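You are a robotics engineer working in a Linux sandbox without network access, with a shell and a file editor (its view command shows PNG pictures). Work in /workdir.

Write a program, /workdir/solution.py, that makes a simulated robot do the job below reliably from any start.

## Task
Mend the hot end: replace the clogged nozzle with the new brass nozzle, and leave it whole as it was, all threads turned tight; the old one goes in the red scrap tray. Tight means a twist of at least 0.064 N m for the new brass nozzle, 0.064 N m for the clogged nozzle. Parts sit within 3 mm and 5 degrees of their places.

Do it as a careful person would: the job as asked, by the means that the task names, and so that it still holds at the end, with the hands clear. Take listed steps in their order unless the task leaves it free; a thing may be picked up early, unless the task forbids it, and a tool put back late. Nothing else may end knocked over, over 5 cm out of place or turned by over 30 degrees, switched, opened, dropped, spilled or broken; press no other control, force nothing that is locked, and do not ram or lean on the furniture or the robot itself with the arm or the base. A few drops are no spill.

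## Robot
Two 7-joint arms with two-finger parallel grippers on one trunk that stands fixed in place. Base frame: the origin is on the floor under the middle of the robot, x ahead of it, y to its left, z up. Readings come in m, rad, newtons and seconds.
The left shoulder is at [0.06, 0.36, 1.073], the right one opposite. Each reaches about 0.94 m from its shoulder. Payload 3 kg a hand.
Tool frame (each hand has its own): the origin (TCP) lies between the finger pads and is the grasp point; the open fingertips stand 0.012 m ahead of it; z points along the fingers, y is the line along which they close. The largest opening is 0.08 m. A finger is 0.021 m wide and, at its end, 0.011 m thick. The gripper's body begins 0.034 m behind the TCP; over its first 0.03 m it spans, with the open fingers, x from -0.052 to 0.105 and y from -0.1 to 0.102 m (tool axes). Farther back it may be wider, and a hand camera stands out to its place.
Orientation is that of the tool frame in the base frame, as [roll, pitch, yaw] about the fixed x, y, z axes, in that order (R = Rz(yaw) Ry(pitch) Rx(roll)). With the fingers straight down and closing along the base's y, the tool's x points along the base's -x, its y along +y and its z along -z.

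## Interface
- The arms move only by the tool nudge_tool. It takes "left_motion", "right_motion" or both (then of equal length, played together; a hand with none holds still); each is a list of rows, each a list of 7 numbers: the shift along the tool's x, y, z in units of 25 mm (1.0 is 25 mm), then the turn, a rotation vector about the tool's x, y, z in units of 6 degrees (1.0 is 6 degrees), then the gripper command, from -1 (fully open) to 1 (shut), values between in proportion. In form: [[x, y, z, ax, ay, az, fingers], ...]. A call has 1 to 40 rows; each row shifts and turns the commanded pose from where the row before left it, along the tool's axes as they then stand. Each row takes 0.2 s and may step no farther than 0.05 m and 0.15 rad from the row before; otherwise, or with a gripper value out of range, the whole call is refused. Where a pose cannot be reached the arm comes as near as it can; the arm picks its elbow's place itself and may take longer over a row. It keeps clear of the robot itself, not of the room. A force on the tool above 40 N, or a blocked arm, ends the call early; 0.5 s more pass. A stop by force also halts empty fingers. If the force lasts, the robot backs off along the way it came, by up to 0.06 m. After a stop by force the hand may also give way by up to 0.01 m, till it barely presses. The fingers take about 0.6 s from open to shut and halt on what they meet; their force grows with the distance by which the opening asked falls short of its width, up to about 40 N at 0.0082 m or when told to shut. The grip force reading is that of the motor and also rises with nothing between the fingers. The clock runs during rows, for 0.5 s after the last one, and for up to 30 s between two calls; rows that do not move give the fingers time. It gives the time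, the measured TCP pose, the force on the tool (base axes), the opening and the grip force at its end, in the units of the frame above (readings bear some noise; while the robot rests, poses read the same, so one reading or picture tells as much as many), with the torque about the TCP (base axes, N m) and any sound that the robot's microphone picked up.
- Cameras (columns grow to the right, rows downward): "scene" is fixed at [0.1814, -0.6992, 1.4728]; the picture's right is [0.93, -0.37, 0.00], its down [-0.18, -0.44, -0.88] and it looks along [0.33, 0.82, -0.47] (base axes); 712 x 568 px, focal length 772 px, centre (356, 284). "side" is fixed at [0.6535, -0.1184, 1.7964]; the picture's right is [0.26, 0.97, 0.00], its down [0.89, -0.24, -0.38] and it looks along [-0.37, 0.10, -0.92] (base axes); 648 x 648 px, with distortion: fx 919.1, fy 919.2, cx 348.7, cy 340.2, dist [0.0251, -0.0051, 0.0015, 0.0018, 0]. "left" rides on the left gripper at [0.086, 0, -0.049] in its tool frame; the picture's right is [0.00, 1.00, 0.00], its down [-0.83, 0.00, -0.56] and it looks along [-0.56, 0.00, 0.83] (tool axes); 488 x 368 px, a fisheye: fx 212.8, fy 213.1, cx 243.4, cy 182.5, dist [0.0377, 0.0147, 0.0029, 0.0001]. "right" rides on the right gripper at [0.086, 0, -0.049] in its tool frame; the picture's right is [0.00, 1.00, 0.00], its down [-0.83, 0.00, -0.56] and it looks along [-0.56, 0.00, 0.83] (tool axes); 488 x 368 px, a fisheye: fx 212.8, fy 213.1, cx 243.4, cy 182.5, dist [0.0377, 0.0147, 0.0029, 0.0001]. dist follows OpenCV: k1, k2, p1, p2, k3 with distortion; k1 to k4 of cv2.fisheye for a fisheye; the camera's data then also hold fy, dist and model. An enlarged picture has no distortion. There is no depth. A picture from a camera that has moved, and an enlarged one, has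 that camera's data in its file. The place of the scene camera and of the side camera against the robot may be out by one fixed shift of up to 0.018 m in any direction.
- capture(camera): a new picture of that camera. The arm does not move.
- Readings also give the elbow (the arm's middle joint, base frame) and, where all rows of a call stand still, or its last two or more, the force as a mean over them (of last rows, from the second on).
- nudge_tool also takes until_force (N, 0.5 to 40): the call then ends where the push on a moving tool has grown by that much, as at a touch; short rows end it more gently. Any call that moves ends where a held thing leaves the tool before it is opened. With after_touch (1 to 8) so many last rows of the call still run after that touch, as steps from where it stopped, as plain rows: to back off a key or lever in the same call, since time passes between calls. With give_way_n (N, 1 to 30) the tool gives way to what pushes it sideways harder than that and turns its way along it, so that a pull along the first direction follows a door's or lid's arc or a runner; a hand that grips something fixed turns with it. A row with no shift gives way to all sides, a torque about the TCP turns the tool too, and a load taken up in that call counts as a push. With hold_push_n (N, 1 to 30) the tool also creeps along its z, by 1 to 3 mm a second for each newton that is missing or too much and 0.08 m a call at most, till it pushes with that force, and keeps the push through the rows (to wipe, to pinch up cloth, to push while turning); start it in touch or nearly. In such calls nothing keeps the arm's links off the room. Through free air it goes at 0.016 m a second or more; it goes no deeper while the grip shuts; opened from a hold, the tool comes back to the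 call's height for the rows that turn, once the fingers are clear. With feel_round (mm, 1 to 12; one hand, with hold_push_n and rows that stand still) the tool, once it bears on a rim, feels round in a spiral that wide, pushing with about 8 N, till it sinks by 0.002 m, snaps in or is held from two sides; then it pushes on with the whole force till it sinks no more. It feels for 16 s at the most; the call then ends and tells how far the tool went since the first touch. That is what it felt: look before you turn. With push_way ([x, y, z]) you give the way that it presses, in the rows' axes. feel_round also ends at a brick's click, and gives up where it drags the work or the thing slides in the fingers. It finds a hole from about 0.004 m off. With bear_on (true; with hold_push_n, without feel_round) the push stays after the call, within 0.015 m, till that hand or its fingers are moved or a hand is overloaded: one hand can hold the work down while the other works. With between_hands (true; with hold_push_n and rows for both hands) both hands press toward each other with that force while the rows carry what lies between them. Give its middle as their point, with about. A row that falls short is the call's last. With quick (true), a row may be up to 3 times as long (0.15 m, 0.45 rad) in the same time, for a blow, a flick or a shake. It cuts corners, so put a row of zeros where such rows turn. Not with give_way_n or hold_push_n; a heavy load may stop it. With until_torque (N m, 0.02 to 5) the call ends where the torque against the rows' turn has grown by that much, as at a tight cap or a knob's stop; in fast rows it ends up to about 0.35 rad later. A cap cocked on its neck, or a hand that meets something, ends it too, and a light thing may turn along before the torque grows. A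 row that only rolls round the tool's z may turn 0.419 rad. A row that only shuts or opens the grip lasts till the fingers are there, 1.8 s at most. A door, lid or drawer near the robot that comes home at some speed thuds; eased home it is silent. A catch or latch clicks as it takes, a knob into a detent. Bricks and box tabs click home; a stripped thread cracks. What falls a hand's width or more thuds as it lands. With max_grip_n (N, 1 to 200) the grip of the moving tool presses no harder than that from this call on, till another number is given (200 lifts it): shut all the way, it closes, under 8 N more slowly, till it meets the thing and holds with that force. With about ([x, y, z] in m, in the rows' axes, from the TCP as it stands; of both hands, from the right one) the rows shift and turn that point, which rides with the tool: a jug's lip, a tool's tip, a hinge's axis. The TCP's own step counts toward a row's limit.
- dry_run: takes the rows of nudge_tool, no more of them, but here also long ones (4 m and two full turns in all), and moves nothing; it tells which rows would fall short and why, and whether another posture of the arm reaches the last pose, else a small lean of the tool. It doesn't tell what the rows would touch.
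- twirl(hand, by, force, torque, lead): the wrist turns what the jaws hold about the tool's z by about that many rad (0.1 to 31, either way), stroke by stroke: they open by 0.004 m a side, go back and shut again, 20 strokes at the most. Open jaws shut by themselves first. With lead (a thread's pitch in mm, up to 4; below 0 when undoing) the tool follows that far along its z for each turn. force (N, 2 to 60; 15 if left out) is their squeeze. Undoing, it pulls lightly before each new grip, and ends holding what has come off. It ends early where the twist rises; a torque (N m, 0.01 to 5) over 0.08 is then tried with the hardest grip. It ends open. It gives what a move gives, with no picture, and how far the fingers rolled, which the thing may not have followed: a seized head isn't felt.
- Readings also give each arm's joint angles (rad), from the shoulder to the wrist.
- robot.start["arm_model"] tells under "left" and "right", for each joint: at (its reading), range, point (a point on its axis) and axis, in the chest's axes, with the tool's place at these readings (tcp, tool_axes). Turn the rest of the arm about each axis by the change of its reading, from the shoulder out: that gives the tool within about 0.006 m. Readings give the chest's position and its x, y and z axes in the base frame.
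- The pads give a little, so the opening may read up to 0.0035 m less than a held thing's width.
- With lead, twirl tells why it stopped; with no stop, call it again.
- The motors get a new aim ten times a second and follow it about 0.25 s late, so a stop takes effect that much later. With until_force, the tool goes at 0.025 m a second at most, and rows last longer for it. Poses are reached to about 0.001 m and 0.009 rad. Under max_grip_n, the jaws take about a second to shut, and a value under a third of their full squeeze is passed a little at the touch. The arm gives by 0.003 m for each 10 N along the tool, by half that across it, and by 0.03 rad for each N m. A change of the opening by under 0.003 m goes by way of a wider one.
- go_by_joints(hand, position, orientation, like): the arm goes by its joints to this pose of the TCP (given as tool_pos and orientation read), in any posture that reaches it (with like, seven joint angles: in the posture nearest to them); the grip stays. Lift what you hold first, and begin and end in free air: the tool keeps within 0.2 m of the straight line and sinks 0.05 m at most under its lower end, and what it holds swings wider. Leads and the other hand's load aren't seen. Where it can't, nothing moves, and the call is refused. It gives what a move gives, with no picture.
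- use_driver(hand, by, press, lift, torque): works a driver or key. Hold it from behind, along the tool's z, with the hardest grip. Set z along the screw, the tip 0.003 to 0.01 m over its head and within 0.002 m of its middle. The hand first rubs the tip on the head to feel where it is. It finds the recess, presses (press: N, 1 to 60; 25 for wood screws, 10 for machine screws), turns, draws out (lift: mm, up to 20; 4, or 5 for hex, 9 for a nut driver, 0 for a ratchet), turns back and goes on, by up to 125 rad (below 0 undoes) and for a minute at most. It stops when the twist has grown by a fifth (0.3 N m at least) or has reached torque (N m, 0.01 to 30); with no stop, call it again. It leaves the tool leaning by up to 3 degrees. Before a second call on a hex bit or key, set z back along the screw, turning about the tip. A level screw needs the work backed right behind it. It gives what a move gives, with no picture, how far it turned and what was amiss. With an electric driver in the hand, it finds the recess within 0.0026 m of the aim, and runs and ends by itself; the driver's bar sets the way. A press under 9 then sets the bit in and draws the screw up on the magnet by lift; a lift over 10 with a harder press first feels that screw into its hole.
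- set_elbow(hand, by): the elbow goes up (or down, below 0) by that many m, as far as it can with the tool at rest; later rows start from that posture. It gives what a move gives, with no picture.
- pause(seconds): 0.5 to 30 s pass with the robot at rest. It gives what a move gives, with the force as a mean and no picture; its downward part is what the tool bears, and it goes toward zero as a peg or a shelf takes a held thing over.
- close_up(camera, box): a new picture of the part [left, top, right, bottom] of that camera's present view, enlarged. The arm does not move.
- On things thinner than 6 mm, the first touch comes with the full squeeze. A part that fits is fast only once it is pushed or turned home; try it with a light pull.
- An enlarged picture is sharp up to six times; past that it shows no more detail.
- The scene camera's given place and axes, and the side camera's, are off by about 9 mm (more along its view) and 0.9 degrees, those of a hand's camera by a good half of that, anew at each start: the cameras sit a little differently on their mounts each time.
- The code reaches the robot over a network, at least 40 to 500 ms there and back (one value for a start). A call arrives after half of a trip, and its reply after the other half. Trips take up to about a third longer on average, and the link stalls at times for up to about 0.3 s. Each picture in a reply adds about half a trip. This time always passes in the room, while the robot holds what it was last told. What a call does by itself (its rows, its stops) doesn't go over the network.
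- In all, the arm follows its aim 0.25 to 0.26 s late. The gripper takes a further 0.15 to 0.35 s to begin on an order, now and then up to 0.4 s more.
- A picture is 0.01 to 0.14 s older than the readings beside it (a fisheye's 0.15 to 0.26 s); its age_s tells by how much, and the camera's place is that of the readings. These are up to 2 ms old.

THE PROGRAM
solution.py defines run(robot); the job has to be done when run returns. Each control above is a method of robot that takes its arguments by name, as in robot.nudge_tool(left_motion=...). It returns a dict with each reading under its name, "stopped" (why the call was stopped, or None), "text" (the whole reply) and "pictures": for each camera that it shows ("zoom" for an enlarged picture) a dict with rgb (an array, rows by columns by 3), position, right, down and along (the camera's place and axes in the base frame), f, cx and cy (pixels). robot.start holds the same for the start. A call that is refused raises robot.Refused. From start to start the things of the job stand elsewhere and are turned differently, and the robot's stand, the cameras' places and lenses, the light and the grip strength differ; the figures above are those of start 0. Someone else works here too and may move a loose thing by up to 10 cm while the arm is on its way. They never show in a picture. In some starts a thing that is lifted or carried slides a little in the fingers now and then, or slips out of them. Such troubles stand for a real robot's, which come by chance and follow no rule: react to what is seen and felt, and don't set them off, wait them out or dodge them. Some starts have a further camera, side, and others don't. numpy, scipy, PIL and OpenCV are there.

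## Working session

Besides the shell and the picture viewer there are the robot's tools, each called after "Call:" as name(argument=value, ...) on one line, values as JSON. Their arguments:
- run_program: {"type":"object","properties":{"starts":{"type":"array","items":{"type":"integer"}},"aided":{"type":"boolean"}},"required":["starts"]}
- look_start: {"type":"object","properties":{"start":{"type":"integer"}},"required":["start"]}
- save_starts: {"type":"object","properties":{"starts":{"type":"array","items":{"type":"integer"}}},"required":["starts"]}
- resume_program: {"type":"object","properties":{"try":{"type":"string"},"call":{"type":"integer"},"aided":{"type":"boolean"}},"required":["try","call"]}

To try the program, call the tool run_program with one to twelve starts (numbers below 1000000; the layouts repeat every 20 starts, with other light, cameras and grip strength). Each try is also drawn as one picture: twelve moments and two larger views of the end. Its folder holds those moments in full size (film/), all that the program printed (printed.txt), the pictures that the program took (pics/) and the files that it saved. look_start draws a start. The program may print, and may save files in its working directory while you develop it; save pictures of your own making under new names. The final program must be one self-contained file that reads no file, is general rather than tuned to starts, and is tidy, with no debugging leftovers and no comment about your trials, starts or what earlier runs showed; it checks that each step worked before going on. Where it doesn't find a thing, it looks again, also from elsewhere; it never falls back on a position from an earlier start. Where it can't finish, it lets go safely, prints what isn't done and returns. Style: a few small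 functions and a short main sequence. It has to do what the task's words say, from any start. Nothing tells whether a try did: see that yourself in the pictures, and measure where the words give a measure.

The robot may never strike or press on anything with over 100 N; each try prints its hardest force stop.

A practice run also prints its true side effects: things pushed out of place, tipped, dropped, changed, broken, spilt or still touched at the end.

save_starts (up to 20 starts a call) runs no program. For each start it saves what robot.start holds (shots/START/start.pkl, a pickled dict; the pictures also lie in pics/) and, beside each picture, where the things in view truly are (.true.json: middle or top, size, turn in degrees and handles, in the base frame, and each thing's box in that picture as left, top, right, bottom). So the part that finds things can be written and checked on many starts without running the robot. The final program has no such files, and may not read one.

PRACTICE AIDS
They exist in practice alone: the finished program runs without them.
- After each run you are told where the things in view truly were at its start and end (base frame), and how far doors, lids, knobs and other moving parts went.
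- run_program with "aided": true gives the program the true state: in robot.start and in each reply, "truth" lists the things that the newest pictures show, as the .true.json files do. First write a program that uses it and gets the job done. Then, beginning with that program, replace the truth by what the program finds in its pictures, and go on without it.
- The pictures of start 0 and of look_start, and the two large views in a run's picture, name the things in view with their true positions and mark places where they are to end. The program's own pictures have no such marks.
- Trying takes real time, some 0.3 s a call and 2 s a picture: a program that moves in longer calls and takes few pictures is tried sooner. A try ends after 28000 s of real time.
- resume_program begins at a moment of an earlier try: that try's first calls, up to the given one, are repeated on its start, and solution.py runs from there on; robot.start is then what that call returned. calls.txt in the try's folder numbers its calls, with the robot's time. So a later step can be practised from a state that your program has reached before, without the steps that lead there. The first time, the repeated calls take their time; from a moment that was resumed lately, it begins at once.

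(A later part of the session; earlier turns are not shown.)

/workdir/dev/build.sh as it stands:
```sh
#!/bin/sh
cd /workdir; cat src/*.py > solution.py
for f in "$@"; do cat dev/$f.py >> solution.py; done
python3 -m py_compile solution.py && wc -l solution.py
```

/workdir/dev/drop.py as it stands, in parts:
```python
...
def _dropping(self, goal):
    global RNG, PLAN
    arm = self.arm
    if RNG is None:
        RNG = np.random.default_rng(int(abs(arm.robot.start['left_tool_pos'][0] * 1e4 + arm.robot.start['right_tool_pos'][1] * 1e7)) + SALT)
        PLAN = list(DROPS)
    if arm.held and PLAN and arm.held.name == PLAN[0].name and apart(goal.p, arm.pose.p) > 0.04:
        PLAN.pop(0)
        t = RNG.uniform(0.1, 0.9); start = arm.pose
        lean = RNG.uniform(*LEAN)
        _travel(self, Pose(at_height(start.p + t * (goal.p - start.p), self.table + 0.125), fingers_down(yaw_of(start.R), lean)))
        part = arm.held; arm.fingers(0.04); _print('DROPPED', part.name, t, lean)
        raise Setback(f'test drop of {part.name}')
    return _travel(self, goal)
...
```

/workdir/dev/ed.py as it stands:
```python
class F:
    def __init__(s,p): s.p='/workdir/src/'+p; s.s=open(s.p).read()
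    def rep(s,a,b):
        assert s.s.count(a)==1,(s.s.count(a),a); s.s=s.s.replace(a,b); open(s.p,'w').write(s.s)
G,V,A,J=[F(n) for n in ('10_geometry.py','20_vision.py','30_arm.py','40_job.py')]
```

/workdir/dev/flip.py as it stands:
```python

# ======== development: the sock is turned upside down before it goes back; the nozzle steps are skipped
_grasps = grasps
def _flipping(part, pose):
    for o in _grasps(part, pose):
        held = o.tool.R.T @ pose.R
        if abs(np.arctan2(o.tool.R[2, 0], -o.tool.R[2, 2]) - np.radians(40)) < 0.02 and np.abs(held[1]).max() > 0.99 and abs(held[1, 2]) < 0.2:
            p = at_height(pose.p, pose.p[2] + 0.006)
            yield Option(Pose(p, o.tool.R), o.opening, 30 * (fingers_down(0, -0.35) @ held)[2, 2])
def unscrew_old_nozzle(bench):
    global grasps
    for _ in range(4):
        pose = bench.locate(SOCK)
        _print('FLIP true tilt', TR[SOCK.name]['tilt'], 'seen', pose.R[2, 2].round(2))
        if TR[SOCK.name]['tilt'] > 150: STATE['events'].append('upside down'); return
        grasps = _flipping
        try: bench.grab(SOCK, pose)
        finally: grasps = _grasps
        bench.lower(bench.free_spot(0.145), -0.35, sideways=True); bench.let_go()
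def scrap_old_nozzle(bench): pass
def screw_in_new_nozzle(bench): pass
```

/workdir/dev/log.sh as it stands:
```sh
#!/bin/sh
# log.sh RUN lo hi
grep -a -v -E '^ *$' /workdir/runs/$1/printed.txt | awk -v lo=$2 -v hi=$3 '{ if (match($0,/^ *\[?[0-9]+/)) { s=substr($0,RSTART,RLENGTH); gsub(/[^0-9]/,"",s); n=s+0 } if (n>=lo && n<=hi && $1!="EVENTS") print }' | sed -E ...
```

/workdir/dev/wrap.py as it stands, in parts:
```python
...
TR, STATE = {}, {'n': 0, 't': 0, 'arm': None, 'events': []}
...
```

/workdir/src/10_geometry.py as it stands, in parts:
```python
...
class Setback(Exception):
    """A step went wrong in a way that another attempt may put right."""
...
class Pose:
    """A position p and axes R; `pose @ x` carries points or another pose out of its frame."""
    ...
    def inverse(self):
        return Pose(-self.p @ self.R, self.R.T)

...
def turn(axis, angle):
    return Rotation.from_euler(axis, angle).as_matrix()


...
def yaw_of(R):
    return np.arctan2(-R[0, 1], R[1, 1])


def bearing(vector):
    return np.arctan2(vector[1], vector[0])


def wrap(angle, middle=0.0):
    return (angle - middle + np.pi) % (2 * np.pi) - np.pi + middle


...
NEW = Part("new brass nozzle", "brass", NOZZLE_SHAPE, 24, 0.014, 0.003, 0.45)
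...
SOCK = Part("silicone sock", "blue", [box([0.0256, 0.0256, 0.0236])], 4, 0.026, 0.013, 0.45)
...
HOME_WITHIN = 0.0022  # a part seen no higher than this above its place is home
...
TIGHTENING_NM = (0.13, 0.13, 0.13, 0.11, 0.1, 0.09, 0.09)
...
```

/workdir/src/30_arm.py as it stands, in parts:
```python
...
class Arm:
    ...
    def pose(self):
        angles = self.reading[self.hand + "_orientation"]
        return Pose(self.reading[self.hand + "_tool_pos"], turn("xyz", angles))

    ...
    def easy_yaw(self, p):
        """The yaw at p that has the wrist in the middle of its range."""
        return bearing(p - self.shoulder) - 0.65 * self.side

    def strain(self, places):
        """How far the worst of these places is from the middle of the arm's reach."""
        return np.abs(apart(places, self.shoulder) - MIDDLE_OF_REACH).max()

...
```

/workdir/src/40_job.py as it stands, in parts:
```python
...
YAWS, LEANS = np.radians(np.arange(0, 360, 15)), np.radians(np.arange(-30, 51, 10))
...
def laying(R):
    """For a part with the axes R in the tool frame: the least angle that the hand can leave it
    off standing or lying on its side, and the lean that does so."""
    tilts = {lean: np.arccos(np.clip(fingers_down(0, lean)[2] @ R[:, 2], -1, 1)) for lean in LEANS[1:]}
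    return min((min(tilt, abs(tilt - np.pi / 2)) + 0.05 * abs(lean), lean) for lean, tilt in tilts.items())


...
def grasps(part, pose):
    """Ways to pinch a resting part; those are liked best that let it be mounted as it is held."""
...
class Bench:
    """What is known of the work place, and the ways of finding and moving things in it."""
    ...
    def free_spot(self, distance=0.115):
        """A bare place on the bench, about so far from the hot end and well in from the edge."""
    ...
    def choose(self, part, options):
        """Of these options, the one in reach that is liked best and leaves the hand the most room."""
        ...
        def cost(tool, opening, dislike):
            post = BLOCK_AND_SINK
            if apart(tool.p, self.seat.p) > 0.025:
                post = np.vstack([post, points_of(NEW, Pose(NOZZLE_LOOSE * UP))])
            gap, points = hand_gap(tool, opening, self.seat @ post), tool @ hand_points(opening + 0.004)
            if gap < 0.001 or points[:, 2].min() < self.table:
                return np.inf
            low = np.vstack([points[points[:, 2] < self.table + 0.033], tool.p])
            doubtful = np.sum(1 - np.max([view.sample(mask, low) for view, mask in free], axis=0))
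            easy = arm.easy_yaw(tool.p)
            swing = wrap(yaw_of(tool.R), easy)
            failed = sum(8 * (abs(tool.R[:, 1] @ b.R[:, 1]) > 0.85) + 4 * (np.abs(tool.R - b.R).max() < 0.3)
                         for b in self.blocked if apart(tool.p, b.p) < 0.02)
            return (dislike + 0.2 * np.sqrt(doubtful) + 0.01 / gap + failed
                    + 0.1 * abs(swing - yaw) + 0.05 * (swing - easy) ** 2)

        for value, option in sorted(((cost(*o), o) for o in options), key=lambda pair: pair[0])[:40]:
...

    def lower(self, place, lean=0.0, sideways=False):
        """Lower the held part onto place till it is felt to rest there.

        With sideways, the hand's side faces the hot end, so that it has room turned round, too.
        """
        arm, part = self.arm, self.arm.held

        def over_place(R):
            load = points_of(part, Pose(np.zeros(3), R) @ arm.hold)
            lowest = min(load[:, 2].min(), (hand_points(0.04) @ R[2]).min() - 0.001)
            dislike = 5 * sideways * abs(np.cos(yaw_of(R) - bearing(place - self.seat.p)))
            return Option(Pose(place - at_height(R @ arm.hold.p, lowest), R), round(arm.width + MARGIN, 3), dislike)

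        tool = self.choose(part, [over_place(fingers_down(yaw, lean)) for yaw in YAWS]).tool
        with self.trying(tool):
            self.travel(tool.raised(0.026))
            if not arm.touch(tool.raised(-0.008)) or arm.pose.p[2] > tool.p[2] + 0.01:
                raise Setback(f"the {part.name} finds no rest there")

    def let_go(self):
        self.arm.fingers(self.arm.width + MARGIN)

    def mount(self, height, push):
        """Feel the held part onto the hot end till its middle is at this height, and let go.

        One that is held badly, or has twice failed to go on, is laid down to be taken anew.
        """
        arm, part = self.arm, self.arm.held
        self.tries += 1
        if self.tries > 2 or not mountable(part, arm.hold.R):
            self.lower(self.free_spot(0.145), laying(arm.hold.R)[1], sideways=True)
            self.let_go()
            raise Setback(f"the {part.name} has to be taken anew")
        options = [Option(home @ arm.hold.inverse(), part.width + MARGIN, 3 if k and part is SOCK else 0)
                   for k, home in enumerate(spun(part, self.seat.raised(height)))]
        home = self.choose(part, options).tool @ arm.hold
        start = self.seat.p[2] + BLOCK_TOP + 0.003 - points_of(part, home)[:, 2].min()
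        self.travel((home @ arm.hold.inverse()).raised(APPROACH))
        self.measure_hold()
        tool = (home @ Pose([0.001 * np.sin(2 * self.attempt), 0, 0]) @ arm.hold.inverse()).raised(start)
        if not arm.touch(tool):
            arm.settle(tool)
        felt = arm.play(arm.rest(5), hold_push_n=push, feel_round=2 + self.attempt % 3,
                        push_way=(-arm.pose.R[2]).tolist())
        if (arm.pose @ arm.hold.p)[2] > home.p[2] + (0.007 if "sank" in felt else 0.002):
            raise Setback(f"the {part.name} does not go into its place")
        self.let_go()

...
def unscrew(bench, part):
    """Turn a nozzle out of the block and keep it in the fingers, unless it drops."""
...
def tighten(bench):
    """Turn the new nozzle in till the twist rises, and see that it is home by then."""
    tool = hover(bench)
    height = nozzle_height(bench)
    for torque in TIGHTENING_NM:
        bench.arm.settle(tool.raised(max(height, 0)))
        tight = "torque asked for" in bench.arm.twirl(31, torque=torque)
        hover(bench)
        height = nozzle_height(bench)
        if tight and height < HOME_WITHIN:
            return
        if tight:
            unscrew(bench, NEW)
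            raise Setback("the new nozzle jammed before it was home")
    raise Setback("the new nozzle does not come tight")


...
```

```bash
cd /workdir && cp -r src src_bak_2050 && cd dev && cat > p14.py <<'EOF'
from ed import *
A.rep('''    def strain(self, places):''', '''    def winding(self, tool):
        """A cost that grows steeply as this pose takes the wrist toward the end of its range."""
        swing = abs(wrap(yaw_of(tool.R) - self.easy_yaw(tool.p)))
        return 0.05 * swing ** 2 + 20 * max(swing - (2.3 if tool.R[2, 2] < -0.5 else 1.6), 0)

    def strain(self, places):''')
J.rep('''            easy = arm.easy_yaw(tool.p)
            swing = wrap(yaw_of(tool.R), easy)
''', '''            detour = abs(wrap(yaw_of(tool.R), arm.easy_yaw(tool.p)) - yaw)
''')
J.rep('''            return (dislike + 0.2 * np.sqrt(doubtful) + 0.01 / gap + failed
                    + 0.1 * abs(swing - yaw) + 0.05 * (swing - easy) ** 2)
''', '''            return dislike + 0.2 * np.sqrt(doubtful) + 0.01 / gap + failed + 0.1 * detour + arm.winding(tool)
''')
J.rep('''        arm = self.arm
        tool, opening, _ = self.choose(part, grasps(part, pose))
''', '''        arm, options, homeward = self.arm, grasps(part, pose), self.seat @ pose.inverse()
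        if part is SOCK:  # it should go back the same way round
            options = [o._replace(dislike=o.dislike + min(arm.winding(homeward @ o.tool), 3)) for o in options]
        tool, opening, _ = self.choose(part, options)
''')
J.rep('''    def lower(self, place, lean=0.0, sideways=False):
        """Lower the held part onto place till it is felt to rest there.

        With sideways, the hand's side faces the hot end, so that it has room turned round, too.
        """''', '''    def lower(self, place, lean=0.0, both_ways=False):
        """Lower the held part onto place till it is felt to rest there.

        With both_ways, it is laid so that the hand has room and reach for it turned round, too.
        """''')
J.rep('''            dislike = 5 * sideways * abs(np.cos(yaw_of(R) - bearing(place - self.seat.p)))
''', '''            facing = abs(np.cos(yaw_of(R) - bearing(place - self.seat.p)))
            dislike = both_ways * (5 * facing + arm.winding(Pose(place, turn("z", np.pi) @ R)))
''')
J.rep('''    def mount(self, height, push):''', '''    def lay_aside(self, lean):
        self.lower(self.free_spot(0.145), lean, both_ways=True)
        self.let_go()

    def mount(self, height, push):''')
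J.rep('''            self.lower(self.free_spot(0.145), laying(arm.hold.R)[1], sideways=True)
            self.let_go()
''', '''            self.lay_aside(laying(arm.hold.R)[1])
''')
J.rep('''    """Turn the new nozzle in till the twist rises, and see that it is home by then."""
''', '''    """Turn the new nozzle in till the twist rises, and see that it is home by then.

    One that does not go down is laid on its side, which shows which end is which, to be taken anew.
    """
''')
J.rep('''    for torque in TIGHTENING_NM:
''', '''    for call, torque in enumerate(TIGHTENING_NM):
''')
J.rep('''        if tight:
            unscrew(bench, NEW)
            raise Setback("the new nozzle jammed before it was home")
''', '''        if height >= HOME_WITHIN and (tight or call >= 2):
            unscrew(bench, NEW)
            if bench.arm.held:
                bench.lay_aside(LEANS[-1])
            raise Setback("the new nozzle does not go down its thread")
''')
EOF
python3 p14.py && sed -i 's/sideways=True/both_ways=True/' flip.py && cd .. && dev/build.sh wrap drop
# how far the nozzle has gone down after each turning call, in earlier aided tries
for r in runs/04[0-2]_* runs/048_*; do echo -n "${r#runs/}: "; grep -a -A6 "'by': 31" $r/printed.txt | grep -a "fit new brass" | sed -E 's/.*\[ *[-0-9.]+ +[-0-9.]+ +([0-9.]+) *\] tilt.*/\1/' | tr '\n' ' '; echo; done
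```

```text
1117 solution.py
040_start60: 
040_start61: 
040_start73: 
040_start78: 
041_start70: 
041_start72: 
041_start73: 
041_start76: 
041_start78: 
042_start80: 0.9764 0.9751 
042_start81: 0.977 0.9759 
042_start92: 0.9756 0.9746 
042_start93: 0.9765 0.9753 
048_start127: 0.9763 0.9753 0.9752 0.9749 
048_start33: 0.9799 0.979 0.9792 0.9798 0.9792 0.979 0.9787 0.9783 0.9782 0.9788 0.9787 0.9778 0.9747 0.9768 0.9759 
048_start56: 
048_start70: 0.9761 0.975 
048_start81: 0.9774 0.9755 
048_start92: 0.9757 0.9745 
```

Call:
run_program(starts=[33,70,81,60,73,45], aided=true)

```text
start 33: the program ran to its end; ended at 570 s after 207 calls; force stops 0; side effects: none; picture: runs/049_start33/film.png
truly, at the start (base frame, m): new brass nozzle middle [0.425, -0.107, 0.913], turned -151.0 degrees; silicone sock middle [0.335, -0.09, 0.972], turned -90.0 degrees; clogged nozzle middle [0.335, -0.09, 0.976], turned -90.0 degrees; scrap top [0.412, 0.012, 0.904], turned 100.0 degrees; printed test pin middle [0.67, 0.085, 0.925], turned -90.0 degrees; printed fit gauge middle [0.7, 0.15, 0.914], turned -70.0 degrees; sponge middle [0.56, 0.225, 0.916]; sanding block middle [0.535, 0.115, 0.914], turned -18.0 degrees; bed glue tin middle [0.72, 0.26, 0.91], turned -114.0 degrees; glue tin lid middle [0.79, 0.2, 0.904], turned -90.0 degrees; peeled brim middle [0.635, -0.024, 0.9], turned 40.0 degrees; soaking tub middle [0.81, 0.03, 0.938], turned -90.0 degrees; printed box cover middle [0.54, -0.01, 0.907], turned -99.0 degrees; felt dauber middle [0.735, 0.35, 0.935], turned -90.0 degrees; filament end middle [0.5, 0.285, 0.901], turned -90.0 degrees; spare build plate middle [0.59, 0.39, 0.902], turned -83.0 degrees
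truly, at the end (base frame, m): new brass nozzle middle [0.335, -0.09, 0.976], turned -161.0 degrees; silicone sock middle [0.335, -0.09, 0.972], turned 90.0 degrees; clogged nozzle middle [0.424, 0.008, 0.911], turned 57.0 degrees; scrap top [0.413, 0.012, 0.904], turned 100.0 degrees
0.0377  
207  570.1 nudge [0.4384 0.5625 1.301 ] yaw 0 lean 0 w 0.0377  
The hot end is mended.
                                                                                                                                                                                                                                                                                                                                                                                                                                                                                                                                                                                                                                                                                                                                                                                                                                                                                                                                                                                                                                                                                                                                                                                                                                                                                                                                                                                                                                                                                                                                                                                                                                                                                                                                                                                                                                                                                                                                                                                                                                                                                              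                                                                                                                                                                                          
EVENTS 46:Setback: test drop of silicone sock ; 70:Setback: test drop of clogged nozzle ; 99:Setback: test drop of new brass nozzle ; 171:Setback: test drop of silicone sock ; 207:The hot end is mended.

start 70: the program ran to its end; ended at 796 s after 305 calls; force stops 0; side effects: none; picture: runs/049_start70/film.png
truly, at the start (base frame, m): new brass nozzle middle [0.239, 0.089, 0.913], turned 162.0 degrees; silicone sock middle [0.335, 0.06, 0.972], turned -90.0 degrees; clogged nozzle middle [0.335, 0.06, 0.976], turned -90.0 degrees; scrap top [0.41, 0.143, 0.904], turned 105.0 degrees; sanding block middle [0.535, 0.265, 0.914], turned -18.0 degrees; sponge middle [0.56, 0.375, 0.916]; red scrap tray middle [0.41, 0.143, 0.911], turned 105.0 degrees; nozzle holder middle [0.325, 0.195, 0.907], turned -90.0 degrees; printed box cover middle [0.54, 0.14, 0.907], turned -99.0 degrees; filament end middle [0.5, 0.435, 0.901], turned -90.0 degrees; printed test pin middle [0.67, 0.235, 0.925], turned -90.0 degrees; peeled brim middle [0.635, 0.126, 0.9], turned 40.0 degrees; printed fit gauge middle [0.7, 0.3, 0.914], turned -70.0 degrees; bed glue tin middle [0.72, 0.41, 0.91], turned -114.0 degrees; spare build plate middle [0.59, 0.54, 0.902], turned -83.0 degrees
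truly, at the end (base frame, m): new brass nozzle middle [0.335, 0.06, 0.976], turned 85.0 degrees; silicone sock middle [0.335, 0.06, 0.972], turned 180.0 degrees; clogged nozzle middle [0.41, 0.149, 0.911], turned 57.0 degrees; scrap top [0.41, 0.142, 0.904], turned 105.0 degrees; filament end middle [0.5, 0.435, 0.901], turned -90.0 degrees; spare build plate middle [0.59, 0.54, 0.902], turned -83.0 degrees; sponge middle [0.56, 0.375, 0.916]
                                                                                                                                                                                                                                                                                                                                                                                                                                                                                                                                                                                                                                                                                                                                                                                                                                                                                                                                                                                                                                                                                                                                                                                                                                                                                                                                                                                                                                                                                                                                                                                                                                                                                                                                                                                                                                                                                                                                                                                                                            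                                                                                                                                                                                                                                                          
EVENTS 55:Setback: test drop of silicone sock ; 82:Setback: test drop of clogged nozzle ; 142:Setback: test drop of new brass nozzle ; 214:Setback: test drop of silicone sock ; 238:Setback: the silicone sock has moved ; 268:Setback: the silicone sock has to be taken anew ; 305:The hot end is mended.

start 81: the program ran to its end; ended at 840 s after 287 calls; force stops 0; side effects: he clogged was dropped, not set down; picture: runs/049_start81/film.png
truly, at the start (base frame, m): new brass nozzle middle [0.274, 0.036, 0.913], turned -84.0 degrees; silicone sock middle [0.335, 0.06, 0.972], turned -90.0 degrees; clogged nozzle middle [0.335, 0.06, 0.976], turned -90.0 degrees; scrap top [0.335, -0.09, 0.904], turned -90.0 degrees; sanding block middle [0.535, 0.265, 0.914], turned -18.0 degrees; sponge middle [0.56, 0.375, 0.916]; printed test pin middle [0.67, 0.235, 0.925], turned -90.0 degrees; printed box cover middle [0.54, 0.14, 0.907], turned -99.0 degrees; printed fit gauge middle [0.7, 0.3, 0.914], turned -70.0 degrees; filament end middle [0.499, 0.435, 0.901], turned -90.0 degrees; peeled brim middle [0.635, 0.126, 0.9], turned 40.0 degrees; red scrap tray middle [0.335, -0.09, 0.911], turned -90.0 degrees; nozzle holder middle [0.325, 0.195, 0.907], turned -90.0 degrees; bed glue tin middle [0.72, 0.41, 0.91], turned -114.0 degrees; soaking tub middle [0.81, 0.18, 0.938], turned -90.0 degrees; spare build plate middle [0.59, 0.54, 0.902], turned -83.0 degrees
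truly, at the end (base frame, m): new brass nozzle middle [0.335, 0.06, 0.976], turned -102.0 degrees; silicone sock middle [0.335, 0.06, 0.972], turned 90.0 degrees; clogged nozzle middle [0.327, -0.105, 0.911], turned 22.0 degrees; scrap top [0.335, -0.09, 0.904], turned -90.0 degrees; filament end middle [0.499, 0.435, 0.901], turned -90.0 degrees; spare build plate middle [0.59, 0.54, 0.902], turned -83.0 degrees; sponge middle [0.56, 0.375, 0.916]
                                                                                                                                                                                                                                                                                                                                                                                                                                                                                                                                                                                                                                                                                                                                                                                                                                                                                                                                                                                                                                                                                                                                                                                                                                                                                                                                                                                                                                                                                                                                                                                                                                                                                                                                                                                                                                                                                                                                                                                                                      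                                                                                                                                                                                                                                                     
EVENTS 54:Setback: test drop of silicone sock ; 78:Setback: test drop of clogged nozzle ; 109:Setback: test drop of new brass nozzle ; 199:Setback: test drop of silicone sock ; 226:Setback: the silicone sock has to be taken anew ; 253:Setback: the silicone sock has to be taken anew ; 287:The hot end is mended.

start 60: the program ran to its end; ended at 674 s after 296 calls; force stops 0; side effects: none; picture: runs/049_start60/film.png
truly, at the start (base frame, m): new brass nozzle middle [0.41, -0.084, 0.913], turned -115.0 degrees; silicone sock middle [0.485, 0.01, 0.972], turned -90.0 degrees; clogged nozzle middle [0.485, 0.01, 0.976], turned -90.0 degrees; scrap top [0.485, -0.14, 0.904], turned -90.0 degrees; red scrap tray middle [0.485, -0.14, 0.911], turned -90.0 degrees; nozzle holder middle [0.475, 0.145, 0.907], turned -90.0 degrees; sanding block middle [0.685, 0.215, 0.914], turned -18.0 degrees; printed box cover middle [0.69, 0.09, 0.907], turned -99.0 degrees; sponge middle [0.71, 0.325, 0.916]; printed test pin middle [0.82, 0.185, 0.925], turned -90.0 degrees; peeled brim middle [0.785, 0.076, 0.9], turned 40.0 degrees; printed fit gauge middle [0.85, 0.25, 0.914], turned -70.0 degrees
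truly, at the end (base frame, m): new brass nozzle middle [0.485, 0.01, 0.976], turned -134.0 degrees; silicone sock middle [0.485, 0.01, 0.972], turned 180.0 degrees; clogged nozzle middle [0.487, -0.137, 0.911], turned 0.0 degrees; scrap top [0.485, -0.141, 0.904], turned -90.0 degrees
                                                                                                                                                                                                                                                                                                                                                                                                                                                                                                                                                                                                                                                                                                                                                                                                                                                                                                                                                                                                                                                                                                                                                                                                                                                                                                                                                                                                                                                                                                                                                                                                                                                                                                                                                                                                                                                                                                                                                                                                                                                                                                                                                                                              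                                                              
EVENTS 49:Setback: test drop of silicone sock ; 56:Setback: the silicone sock is for the other arm to reach ; 103:Setback: test drop of clogged nozzle ; 162:Setback: test drop of new brass nozzle ; 232:Setback: something is in the way of the silicone sock ; 260:Setback: test drop of silicone sock ; 296:The hot end is mended.

start 73: the program ran to its end; ended at 906 s after 377 calls; force stops 0; side effects: none; picture: runs/049_start73/film.png
truly, at the start (base frame, m): new brass nozzle middle [0.425, -0.107, 0.913], turned -151.0 degrees; silicone sock middle [0.335, -0.09, 0.972], turned -90.0 degrees; clogged nozzle middle [0.335, -0.09, 0.976], turned -90.0 degrees; scrap top [0.412, 0.012, 0.904], turned 100.0 degrees; nozzle holder middle [0.325, 0.045, 0.907], turned -90.0 degrees; red scrap tray middle [0.412, 0.012, 0.911], turned 100.0 degrees; sanding block middle [0.535, 0.115, 0.914], turned -18.0 degrees; printed box cover middle [0.54, -0.01, 0.907], turned -99.0 degrees; sponge middle [0.56, 0.225, 0.916]; filament end middle [0.499, 0.285, 0.901], turned -90.0 degrees; peeled brim middle [0.635, -0.024, 0.9], turned 40.0 degrees; printed test pin middle [0.67, 0.085, 0.925], turned -90.0 degrees
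truly, at the end (base frame, m): new brass nozzle middle [0.335, -0.09, 0.976], turned -123.0 degrees; silicone sock middle [0.335, -0.09, 0.972], turned -90.0 degrees; clogged nozzle middle [0.409, 0.015, 0.911], turned -101.0 degrees; scrap top [0.418, 0.019, 0.904], turned 104.0 degrees
                                                                                                                                                                                                                                                                                                                                                                                                                                                                                                                                                                                                                                                                                                                                                                                                                                                                                                                                                                                                                                                                                                                                                                                                                                                                                                                                                                                                                                                                                                                                                                                                                                                                                                                                                                                                                                                                                                                                                                                                                                                                           
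EVENTS 47:Setback: test drop of silicone sock ; 75:Setback: test drop of clogged nozzle ; 103:Setback: something is in the way of the clogged nozzle ; 119:Setback: the hand finds no room around the clogged nozzle ; 146:Setback: something is in the way of the clogged nozzle ; 208:Setback: test drop of new brass nozzle ; 295:Setback: test drop of silicone sock ; 320:Setback: the silicone sock has to be taken anew ; 342:Setback: the silicone sock slipped out of the fingers ; 377:The hot end is mended.

start 45: the program ran to its end; ended at 663 s after 249 calls; force stops 0; side effects: none; picture: runs/049_start45/film.png
truly, at the start (base frame, m): new brass nozzle middle [0.522, 0.294, 0.913], turned -108.0 degrees; silicone sock middle [0.435, 0.11, 0.972], turned -90.0 degrees; clogged nozzle middle [0.435, 0.11, 0.976], turned -90.0 degrees; scrap top [0.435, -0.04, 0.904], turned -90.0 degrees; red scrap tray middle [0.435, -0.04, 0.911], turned -90.0 degrees; filament end middle [0.6, 0.485, 0.901], turned -90.0 degrees; sponge middle [0.66, 0.425, 0.916]; printed box cover middle [0.64, 0.19, 0.907], turned -99.0 degrees; sanding block middle [0.635, 0.315, 0.914], turned -18.0 degrees; nozzle holder middle [0.425, 0.245, 0.907], turned -90.0 degrees; peeled brim middle [0.735, 0.176, 0.9], turned 40.0 degrees; sample tray middle [0.86, 0.01, 0.914], turned -90.0 degrees; spare build plate middle [0.69, 0.59, 0.902], turned -83.0 degrees
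truly, at the end (base frame, m): new brass nozzle middle [0.435, 0.11, 0.976], turned -86.0 degrees; silicone sock middle [0.435, 0.11, 0.972], turned 91.0 degrees; clogged nozzle middle [0.438, -0.046, 0.911], turned 0.0 degrees; scrap top [0.435, -0.04, 0.904], turned -90.0 degrees; filament end middle [0.6, 0.485, 0.901], turned -90.0 degrees
t end is mended.
                                                                                                                                                                                                                                                                                                                                                                                                                                                                                                                                                                                                                                                                                                                                                                                                                                                                                                                                                                                                                                                                                                                                                                                                                                                                                                                                                                                                                                                                                                                                                                                                                                                                                                                                                                                                                                                                                                                                                                                                                                                                                                                 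                                                                                                                                                                       
EVENTS 50:Setback: test drop of silicone sock ; 77:Setback: test drop of clogged nozzle ; 136:Setback: the new brass nozzle slipped out of the fingers ; 206:Setback: test drop of silicone sock ; 233:Setback: the silicone sock does not go into its place ; 249:The hot end is mended.
```

```bash
cd /workdir && cat > dev/invert.py <<'EOF'

# ======== development: a lying new nozzle is once believed to point the other way
FAR = False
_locate, INVERTED = Bench.locate, []
def _inverting(self, part):
    pose = _locate(self, part)
    if part is NEW and abs(pose.R[2, 2]) < 0.3 and not (INVERTED and INVERTED[-1] == 'mounted'):
        INVERTED.append('believed'); return Pose(pose.p, pose.R @ turn('x', np.pi))
    return pose
Bench.locate = _inverting
_tighten = tighten
def tighten(bench):
    if INVERTED: INVERTED.append('mounted'); STATE['events'].append(f"tighten at true tilt {TR[NEW.name]['tilt']}")
    _tighten(bench)
EOF
dev/build.sh wrap shift invert
```

```text
1134 solution.py
```

Call:
run_program(starts=[33,80,93], aided=true)

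```text
start 33: the program ran to its end; ended at 970 s after 292 calls; force stops 0; side effects: none; picture: runs/050_start33/film.png
truly, at the start (base frame, m): new brass nozzle middle [0.425, -0.107, 0.913], turned -151.0 degrees; silicone sock middle [0.335, -0.09, 0.972], turned -90.0 degrees; clogged nozzle middle [0.335, -0.09, 0.976], turned -90.0 degrees; scrap top [0.412, 0.012, 0.904], turned 100.0 degrees; printed test pin middle [0.67, 0.085, 0.925], turned -90.0 degrees; printed fit gauge middle [0.7, 0.15, 0.914], turned -70.0 degrees; sponge middle [0.56, 0.225, 0.916]; sanding block middle [0.535, 0.115, 0.914], turned -18.0 degrees; bed glue tin middle [0.72, 0.26, 0.91], turned -114.0 degrees; glue tin lid middle [0.79, 0.2, 0.904], turned -90.0 degrees; peeled brim middle [0.635, -0.024, 0.9], turned 40.0 degrees; soaking tub middle [0.81, 0.03, 0.938], turned -90.0 degrees; printed box cover middle [0.54, -0.01, 0.907], turned -99.0 degrees; felt dauber middle [0.735, 0.35, 0.935], turned -90.0 degrees; filament end middle [0.5, 0.285, 0.901], turned -90.0 degrees; spare build plate middle [0.59, 0.39, 0.902], turned -83.0 degrees
truly, at the end (base frame, m): new brass nozzle middle [0.335, -0.09, 0.976], turned 34.0 degrees; silicone sock middle [0.335, -0.09, 0.972], turned -90.0 degrees; clogged nozzle middle [0.415, 0.012, 0.917], turned -117.0 degrees; scrap top [0.413, 0.011, 0.904], turned 100.0 degrees
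                                                                                                                                                                                                                                                                                                                                                                                                                                                                                                                                                                                                                                                                                                                                                                                                                                                                                                                                                                                                                                                                                                                                                                                                                                                                                                                                                                                                                                                                                                                                                                                                                                                                                                                                                                                                                                                                                                                                                                                                                                                                                                                                                                                                                                                                   
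EVENTS 93:Setback: the new brass nozzle slipped out of the fingers ; 117:Setback: the new brass nozzle has to be taken anew ; tighten at true tilt 178 ; 184:Setback: the new nozzle does not go down its thread ; 209:Setback: the new brass nozzle has to be taken anew ; tighten at true tilt 0 ; 292:The hot end is mended.

start 80: the program ran to its end; ended at 989 s after 342 calls; force stops 0; side effects: none; picture: runs/050_start80/film.png
truly, at the start (base frame, m): new brass nozzle middle [0.41, -0.084, 0.913], turned -115.0 degrees; silicone sock middle [0.485, 0.01, 0.972], turned -90.0 degrees; clogged nozzle middle [0.485, 0.01, 0.976], turned -90.0 degrees; scrap top [0.485, -0.14, 0.904], turned -90.0 degrees; red scrap tray middle [0.485, -0.14, 0.911], turned -90.0 degrees; nozzle holder middle [0.475, 0.145, 0.907], turned -90.0 degrees; sanding block middle [0.685, 0.215, 0.914], turned -18.0 degrees; printed box cover middle [0.69, 0.09, 0.907], turned -99.0 degrees; sponge middle [0.71, 0.325, 0.916]; printed test pin middle [0.82, 0.185, 0.925], turned -90.0 degrees; peeled brim middle [0.785, 0.076, 0.9], turned 40.0 degrees
truly, at the end (base frame, m): new brass nozzle middle [0.485, 0.01, 0.976], turned 16.0 degrees; silicone sock middle [0.485, 0.01, 0.972], turned -90.0 degrees; clogged nozzle middle [0.485, -0.143, 0.917], turned -133.0 degrees; scrap top [0.485, -0.141, 0.904], turned -91.0 degrees
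                                                                                                                                                                                                                                                                                                                                                                                                                                                                                                                                                                                                                                                                                                                                                                                                                                                                                                                                                                                                                                                                                                                                                                                                                                                                                                                                                                                                                                                                                                                                                                                                                                                                                                                                                                                                                                                                                                                                                                                                                                                                                                                                                                                                   
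EVENTS 116:Setback: something is in the way of the new brass nozzle ; 141:Setback: something is in the way of the new brass nozzle ; 166:Setback: the new brass nozzle has to be taken anew ; tighten at true tilt 179 ; 237:Setback: the new nozzle does not go down its thread ; 262:Setback: the new brass nozzle has to be taken anew ; tighten at true tilt 0 ; 342:The hot end is mended.

start 93: the program ran to its end; ended at 1108 s after 344 calls; force stops 0; side effects: none; picture: runs/050_start93/film.png
truly, at the start (base frame, m): new brass nozzle middle [0.425, -0.107, 0.913], turned -151.0 degrees; silicone sock middle [0.335, -0.09, 0.972], turned -90.0 degrees; clogged nozzle middle [0.335, -0.09, 0.976], turned -90.0 degrees; scrap top [0.412, 0.012, 0.904], turned 100.0 degrees; printed test pin middle [0.67, 0.085, 0.925], turned -90.0 degrees; sanding block middle [0.535, 0.115, 0.914], turned -18.0 degrees; sponge middle [0.56, 0.225, 0.916]; printed box cover middle [0.54, -0.01, 0.907], turned -99.0 degrees; printed fit gauge middle [0.7, 0.15, 0.914], turned -70.0 degrees; peeled brim middle [0.635, -0.024, 0.9], turned 40.0 degrees; red scrap tray middle [0.412, 0.012, 0.911], turned 100.0 degrees; soaking tub middle [0.81, 0.03, 0.938], turned -90.0 degrees; bed glue tin middle [0.72, 0.26, 0.91], turned -114.0 degrees; filament end middle [0.499, 0.285, 0.901], turned -90.0 degrees; glue tin lid middle [0.79, 0.2, 0.904], turned -90.0 degrees; nozzle holder middle [0.325, 0.045, 0.907], turned -90.0 degrees
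truly, at the end (base frame, m): new brass nozzle middle [0.335, -0.09, 0.976], turned 87.0 degrees; silicone sock middle [0.335, -0.09, 0.972], turned 180.0 degrees; clogged nozzle middle [0.413, 0.009, 0.917], turned -163.0 degrees; scrap top [0.412, 0.012, 0.904], turned 100.0 degrees
                                                                                                                                                                                                                                                                                                                                                                                                                                                                                                                                                                                                                                                                                                                                                                                                                                                                                                                                                                                                                                                                                                                                                                                                                                                                                                                                                                                                                                                                                                                                                                                                                                                                                                                                                                                                                                                                                                                                                                                                                                                                                                                                     
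EVENTS 123:Setback: the arm finds no posture in which to come down there ; 141:Setback: the arm finds no posture in which to come down there ; 155:Setback: it found no way there; nothing moved ; 160:Setback: the new brass nozzle has to be taken anew ; tighten at true tilt 179 ; 228:Setback: the new nozzle does not go down its thread ; 255:Setback: the new brass nozzle has to be taken anew ; tighten at true tilt 0 ; 343:The hot end is mended.
```

```bash
cd /workdir && dev/log.sh 050_start93 20 60 170 | grep -v "cal " | head -40; echo ...; dev/log.sh 050_start93 310 345 190
```

```text
 21 35.5 [ 0.3134 -0.1617 1.0349] yaw -158 lean -0 w 0.0798 
 23 40.3 [ 0.3363 -0.1107 1.0311] yaw -95 lean 23 w 0.0798 
 25 45.1 [ 0.3291 -0.1019 1.0266] yaw -32 lean 0 w 0.0798 
 27 49.6 [ 0.3745 -0.0671 1.0303] yaw 31 lean -0 w 0.0798 
 29 53.7 [ 0.2869 -0.1138 1.0546] yaw -32 lean -0 w 0.0798 
 31 58.0 [ 0.3376 -0.0873 1.0248] yaw -95 lean 0 w 0.0798 
 33 62.9 [ 0.3344 -0.0912 1.1495] yaw 0 lean -0 w 0.0798 
 36 66.8 [ 0.3343 -0.0912 1.1494] yaw 0 lean -0 w 0.038 g200 
 37 70.7 [ 0.3346 -0.0909 1.0125] yaw -90 lean 0 w 0.038 
 38 72.3 [ 0.3336 -0.0905 1.0085] yaw -90 lean 0 w 0.038 
 [39] fit silicone sock q 0.95 [ 0.3343 -0.0906 0.9722] tilt 0 head 0 yaw -0.0 err [-0.7 -0.6 0.2] (true tilt 0 yaw -90.0)
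 40 75.2 [ 0.3355 -0.0904 0.9784] yaw -90 lean 0 w 0.038 {'until_force': 3} 
 41 76.8 [ 0.3346 -0.0915 0.9787] yaw -90 lean -0 w 0.038 
 42 78.4 [ 0.334 -0.091 0.9784] yaw -90 lean 0 w 0.038 
 [43] fit silicone sock q 0.91 [ 0.3345 -0.0907 0.9722] tilt 0 head 0 yaw -0.0 err [-0.5 -0.7 0.2] (true tilt 0 yaw -90.0)
 44 82.2 [ 0.3345 -0.0908 0.9788] yaw -90 lean -0 w 0.0254 g30 heard: pop
 46 84.9 [ 0.3339 -0.0916 1.0191] yaw -90 lean 0 w 0.0254 hold [ 0.2 -0. 6.6] true [0.6 0.1 7.1] tilt 0 
 47 90.1 [ 0.3379 -0.2049 1.0196] yaw 135 lean -0 w 0.0254 hold [ 0.2 -0. 6.6] true [ 1.6 -0. 8.6] tilt 1 
 48 92.1 [ 0.3399 -0.205 0.944 ] yaw 135 lean 0 w 0.0254 hold [ 0.2 -0. 6.6] true [ 1.5 -0.1 9. ] tilt 0 
 49 94.4 [ 0.3397 -0.2058 0.9207] yaw 135 lean 0 w 0.0254 {'until_force': 3} hold [ 0.2 -0. 6.6] true [ 0.3 -0.1 8.7] tilt 0 stopped in row 4 (left hand): the force on th
 50 96.4 [ 0.3397 -0.2062 0.9208] yaw 135 lean 0 w 0.0377 g200 
 51 99.0 [ 0.3387 -0.2048 1.012 ] yaw 135 lean 0 w 0.0377 
 52 106.6 [0.4185 0.0142 1.1512] yaw 0 lean 0 w 0.0377 
 [54] rest1 scrap tray q 0.70 [0.413 0.0116 0.9103] tilt 0 head 70 yaw 100.5 err [ 1. -0.4 -0.7] (true tilt 0 yaw 100.0)
 55 110.4 [0.4185 0.0141 1.1512] yaw 0 lean 0 w 0.0294 g200 
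 56 114.4 [ 0.3348 -0.0909 1.015 ] yaw -96 lean -0 w 0.0294 
 57 116.6 [ 0.333 -0.0907 0.9862] yaw -96 lean -0 w 0.0294 {'until_force': 3} 
 58 118.2 [ 0.3348 -0.0909 0.9869] yaw -96 lean -0 w 0.0294 
 59 182.7 twirl [ 0.335 -0.0897 0.9884] yaw 34 lean -1 w 0.0209 {'by': -31, 'force': 25, 'lead': -1.0} fingers rolled: -14.835 | strokes: 6
 60 184.3 [ 0.3346 -0.0909 0.9882] yaw 34 lean -1 w 0.0209 
...
310 1041.6 [ 0.3354 -0.0908 1.0144] yaw -96 lean -0 w 0.0302 
 [311] fit new brass nozzle q 0.71 [ 0.3346 -0.0907 0.9752] tilt 0 head 0 yaw -0.0 err [-0.4 -0.7 -0.8] (true tilt 0 yaw 87.0)
312 1046.4 [ 0.3389 -0.2056 1.1507] yaw 0 lean 0 w 0.0302 
 [314] rest1 silicone sock q 0.98 [ 0.3401 -0.2079 0.91 ] tilt 0 head -102 yaw 45.0 err [ 0.1 -0.9 -2. ] (true tilt 0 yaw 135.0)
315 1054.0 [ 0.3414 -0.2094 1.012 ] yaw -170 lean -0 w 0.0302 
318 1058.9 [ 0.3399 -0.207 1.0134] yaw 110 lean 0 w 0.0302 
 [320] rest2 silicone sock q 0.87 [ 0.3393 -0.2082 0.9123] tilt 0 head -108 yaw 44.3 err [-0.7 -1.2 0.3] (true tilt 0 yaw 135.0)
 [320] fit silicone sock q 0.87 [ 0.3394 -0.2082 0.9123] tilt 0 head -110 yaw 44.2 err [-0.6 -1.2 0.3] (true tilt 0 yaw 135.0)
322 1063.7 [ 0.3399 -0.2071 1.0135] yaw 110 lean 0 w 0.0383 g200 
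323 1065.9 [ 0.3399 -0.2075 1.0126] yaw 134 lean 0 w 0.0383 
324 1067.7 [ 0.3392 -0.2092 0.9482] yaw 134 lean 0 w 0.0383 
 [325] fit silicone sock q 0.89 [ 0.3394 -0.2082 0.9122] tilt 0 head -110 yaw -135.8 err [-0.6 -1.2 0.2] (true tilt 0 yaw 135.0)
326 1070.7 [ 0.3392 -0.208 0.9198] yaw 134 lean -0 w 0.0383 {'until_force': 3} 
 [327] fit silicone sock q 0.75 [ 0.3397 -0.2084 0.912 ] tilt 0 head -110 yaw -135.8 err [-0.3 -1.4 0. ] (true tilt 0 yaw 135.0)
328 1074.3 [ 0.3393 -0.2078 0.9196] yaw 134 lean -0 w 0.0257 g30 
330 1077.6 [ 0.3376 -0.2082 1.0181] yaw 134 lean -0 w 0.0257 hold [0.4 0. 7.3] true [0.9 0.3 7.1] tilt 0 
331 1080.3 [ 0.3355 -0.0915 1.0191] yaw -180 lean -0 w 0.0257 hold [0.4 0. 7.3] true [ 0.5 -0.5 7.1] tilt 1 
332 1082.0 [ 0.3341 -0.0905 1.0159] yaw 180 lean -0 w 0.0257 hold [0.4 0. 7.3] true [0.9 0.5 6.9] tilt 1 
 [333] fit silicone sock q 0.46 [ 0.3344 -0.0905 1.0096] tilt 0 head 130 yaw -90.3 err [-0.6 0.5 0.6] (true tilt 1 yaw 179.0)
334 1084.6 [ 0.3326 -0.0895 0.9917] yaw -180 lean -0 w 0.0257 {'until_force': 3} hold [0.4 0. 6.3] true [0.4 0.5 6.7] tilt 1 
335 1086.2 [ 0.3352 -0.0911 0.9929] yaw 180 lean -1 w 0.0257 hold [0.4 0. 6.3] true [-0.1 -0.1 6.9] tilt 0 
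336 1087.8 [ 0.3342 -0.0906 0.9919] yaw -180 lean 0 w 0.0257 hold [0.4 0. 6.3] true [ 0.8 -0.6 6.9] tilt 1 
337 1090.7 [ 0.3346 -0.0899 0.9789] yaw -180 lean -0 w 0.0257 {'hold_push_n': 8, 'feel_round': 2} hold [0.4 0. 6.3] true [0.4 0.1 6.9] tilt 0 the left tool went since the first touch: [0.000
338 1092.5 [ 0.3347 -0.0899 0.9789] yaw -180 lean -0 w 0.0375 g200 
339 1094.3 [ 0.3341 -0.0906 1.0127] yaw -180 lean -0 w 0.0375 
340 1098.1 [ 0.3344 -0.0901 1.0173] yaw -96 lean -0 w 0.0375 
 [341] fit silicone sock q 0.95 [ 0.3345 -0.0907 0.972 ] tilt 0 head 0 yaw 0.1 err [-0.5 -0.7 0. ] (true tilt 0 yaw 180.0)
342 1102.2 [ 0.3342 -0.0916 1.3034] yaw -96 lean 0 w 0.0375 
343 1107.4 [0.4355 0.5624 1.3024] yaw 0 lean -0 w 0.0375 
The hot end is mended.
```

```bash
cd /workdir && dev/log.sh 050_start93 112 160 200 | grep -v "fit " 
```

```text
112 354.4 [ 0.4678 -0.0968 0.9455] yaw 0 lean 0 w 0.0257 
114 357.4 [ 0.4674 -0.0959 0.9147] yaw 0 lean -0 w 0.0257 {'until_force': 3} 
115 359.0 [ 0.4682 -0.0965 0.915 ] yaw 0 lean 0 w 0.0257 
117 362.8 [ 0.4681 -0.0966 0.9149] yaw 0 lean 0 w 0.0125 g30 
119 367.2 [ 0.4683 -0.0975 1.109 ] yaw 0 lean 0 w 0.0125 hold [-4.9 0. 7.5] true [-5.7 -0.5 7. ] tilt 90 
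120 371.7 [ 0.3819 -0.0955 1.1072] yaw -57 lean 57 w 0.0125 hold [-4.9 0. 7.5] true [-5.2 -0.3 7. ] tilt 147 left hand out of reach, approached as far as the arm can: row 17 (row 17: the arm is stretc
121 373.1 [ 0.3812 -0.0945 1.1103] yaw -57 lean 57 w 0.0125 hold [-4.9 0. 7.5] true [-5.5 0.3 6.8] tilt 147 left hand out of reach, approached as far as the arm can: row 1 (row 1: the arm is stretched
122 375.9 go_by [ 0.3346 -0.0982 1.2096] yaw -90 lean 90 w 0.0125 {'position': [0.3343914385915278, -0.09805906365822367, 1.209573936362094], 'orientation': [-3.141592653589781, -1.567933508368771, 1.
123 378.7 [ 0.3328 -0.0968 1.1108] yaw -90 lean 90 w 0.0125 hold [-4.9 0. 7.5] true [-6.8 0.2 6.8] tilt 180 
Setback: the arm finds no posture in which to come down there
124 dry left hand would fall short: (row 1: the arm would meet the other arm; short by 0.018 m and 0.209 rad; another posture of the arm reaches the
125 dry left hand would fall short: (row 2: the arm is stretched; short by 0.028 m and 0.175 rad; no clear posture reaches the last pose from here; 
126 dry left hand would fall short: (row 2: the arm is stretched; short by 0.024 m and 0.192 rad; another posture of the arm reaches the last pose)
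127 dry left hand would fall short: (row 2: the arm is stretched; short by 0.021 m and 0.209 rad; another posture of the arm reaches the last pose)
128 dry left hand would fall short: (row 1: the arm would meet the other arm; short by 0.031 m and 0.209 rad; no clear posture reaches the last pose
129 dry left hand would fall short: (row 1: the arm would meet the other arm; short by 0.025 m and 0.209 rad; another posture of the arm reaches the
130 dry left hand would fall short: (row 1: the arm would meet the other arm; short by 0.021 m and 0.209 rad; another posture of the arm reaches the
131 dry left hand would fall short: (row 2: the arm is stretched; short by 0.018 m and 0.209 rad; another posture of the arm reaches the last pose)
132 dry left hand would fall short: (row 1: the arm would meet the other arm; short by 0.016 m and 0.244 rad; another posture of the arm reaches the
133 dry left hand would fall short: (row 2: the arm is stretched; short by 0.016 m and 0.227 rad; another posture of the arm reaches the last pose)
134 dry left hand would fall short: (row 2: the arm is stretched; short by 0.03 m and 0.122 rad; no clear posture reaches the last pose from here)
135 dry left hand would fall short: (row 1: the arm would meet the other arm; short by 0.042 m and 0.175 rad; no clear posture reaches the last pose
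136 dry left hand would fall short: (row 1: the arm would meet the other arm; short by 0.014 m and 0.244 rad; another posture of the arm reaches the
138 387.1 [ 0.3344 -0.0987 1.1091] yaw -90 lean 90 w 0.0125 hold [-4.9 0. 7.5] true [-6.1 -0.4 7.7] tilt 180 
139 389.1 [ 0.3357 -0.0989 1.209 ] yaw -90 lean 90 w 0.0125 hold [-4.9 0. 7.5] true [-7. 0.3 6.9] tilt 180 
140 390.4 go_by [ 0.3345 -0.0982 1.2094] yaw -90 lean 90 w 0.0125 {'position': [0.3343914385915278, -0.09805906365822367, 1.209573936362094], 'orientation': [-3.141592653589781, -1.567933508368771, 1.
141 392.5 [ 0.3336 -0.0985 1.1082] yaw -90 lean 90 w 0.0125 hold [-4.9 0. 7.5] true [-6.2 -0.6 7.5] tilt 180 
Setback: the arm finds no posture in which to come down there
142 dry left hand would fall short: (row 1: the arm would meet the other arm; short by 0.019 m and 0.157 rad; another posture of the arm reaches the
143 dry left hand would fall short: (row 2: the arm is stretched; short by 0.016 m and 0.175 rad; another posture of the arm reaches the last pose)
144 dry left hand would fall short: (row 1: the arm would meet the other arm; short by 0.011 m and 0.087 rad; another posture of the arm reaches the
145 dry left hand would fall short: (row 1: the arm would meet the other arm; short by 0.018 m and 0.157 rad; another posture of the arm reaches the
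146 dry left hand would fall short: (row 2: the arm is stretched; short by 0.015 m and 0.175 rad; another posture of the arm reaches the last pose)
147 dry left hand would fall short: (row 2: the arm is stretched; short by 0.016 m and 0.157 rad; another posture of the arm reaches the last pose)
148 dry left hand would fall short: (row 1: the arm would meet the other arm; short by 0.017 m and 0.157 rad; another posture of the arm reaches the
149 dry left hand would fall short: (row 1: the arm would meet the other arm; short by 0.016 m and 0.175 rad; another posture of the arm reaches the
150 dry left hand would fall short: (row 1: the arm would meet the other arm; short by 0.015 m and 0.175 rad; another posture of the arm reaches the
151 dry left hand would fall short: (row 1: the arm would meet the other arm; short by 0.014 m and 0.175 rad; another posture of the arm reaches the
152 dry left hand would fall short: (row 2: the arm is stretched; short by 0.01 m and 0.087 rad; another posture of the arm reaches the last pose)
154 400.4 [ 0.3477 -0.1097 1.1093] yaw -84 lean 78 w 0.0125 hold [-4.9 0. 7.5] true [-6. -0.1 7.1] tilt 168 left hand out of reach, approached as far as the arm can: row 3 (row 3: the arm is stretched
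155 401.9 [ 0.3469 -0.1085 1.1203] yaw -84 lean 78 w 0.0125 hold [-4.9 0. 7.5] true [-6. -0.3 7. ] tilt 168 left hand out of reach, approached as far as the arm can: row 1 (row 1: the arm is stretched
Setback: it found no way there; nothing moved
157 408.4 [ 0.4403 -0.1931 1.0649] yaw -150 lean -0 w 0.0125 hold [-4.9 0. 7.5] true [-6.5 0.7 6.9] tilt 90 
158 410.6 [ 0.439 -0.1934 0.9374] yaw -150 lean 0 w 0.0125 hold [-4.9 0. 7.5] true [-7. 0.1 7.4] tilt 90 
159 413.0 [ 0.4383 -0.1929 0.9138] yaw -150 lean 0 w 0.0125 {'until_force': 3} hold [-4.9 0. 7.5] true [-6.2 0.1 6.8] tilt 90 stopped in row 3 (left hand): the force on the tool changed by as much as 
160 414.8 [ 0.4383 -0.1929 0.9138] yaw -150 lean 0 w 0.0249 g200 
Setback: the new brass nozzle has to be taken anew
```

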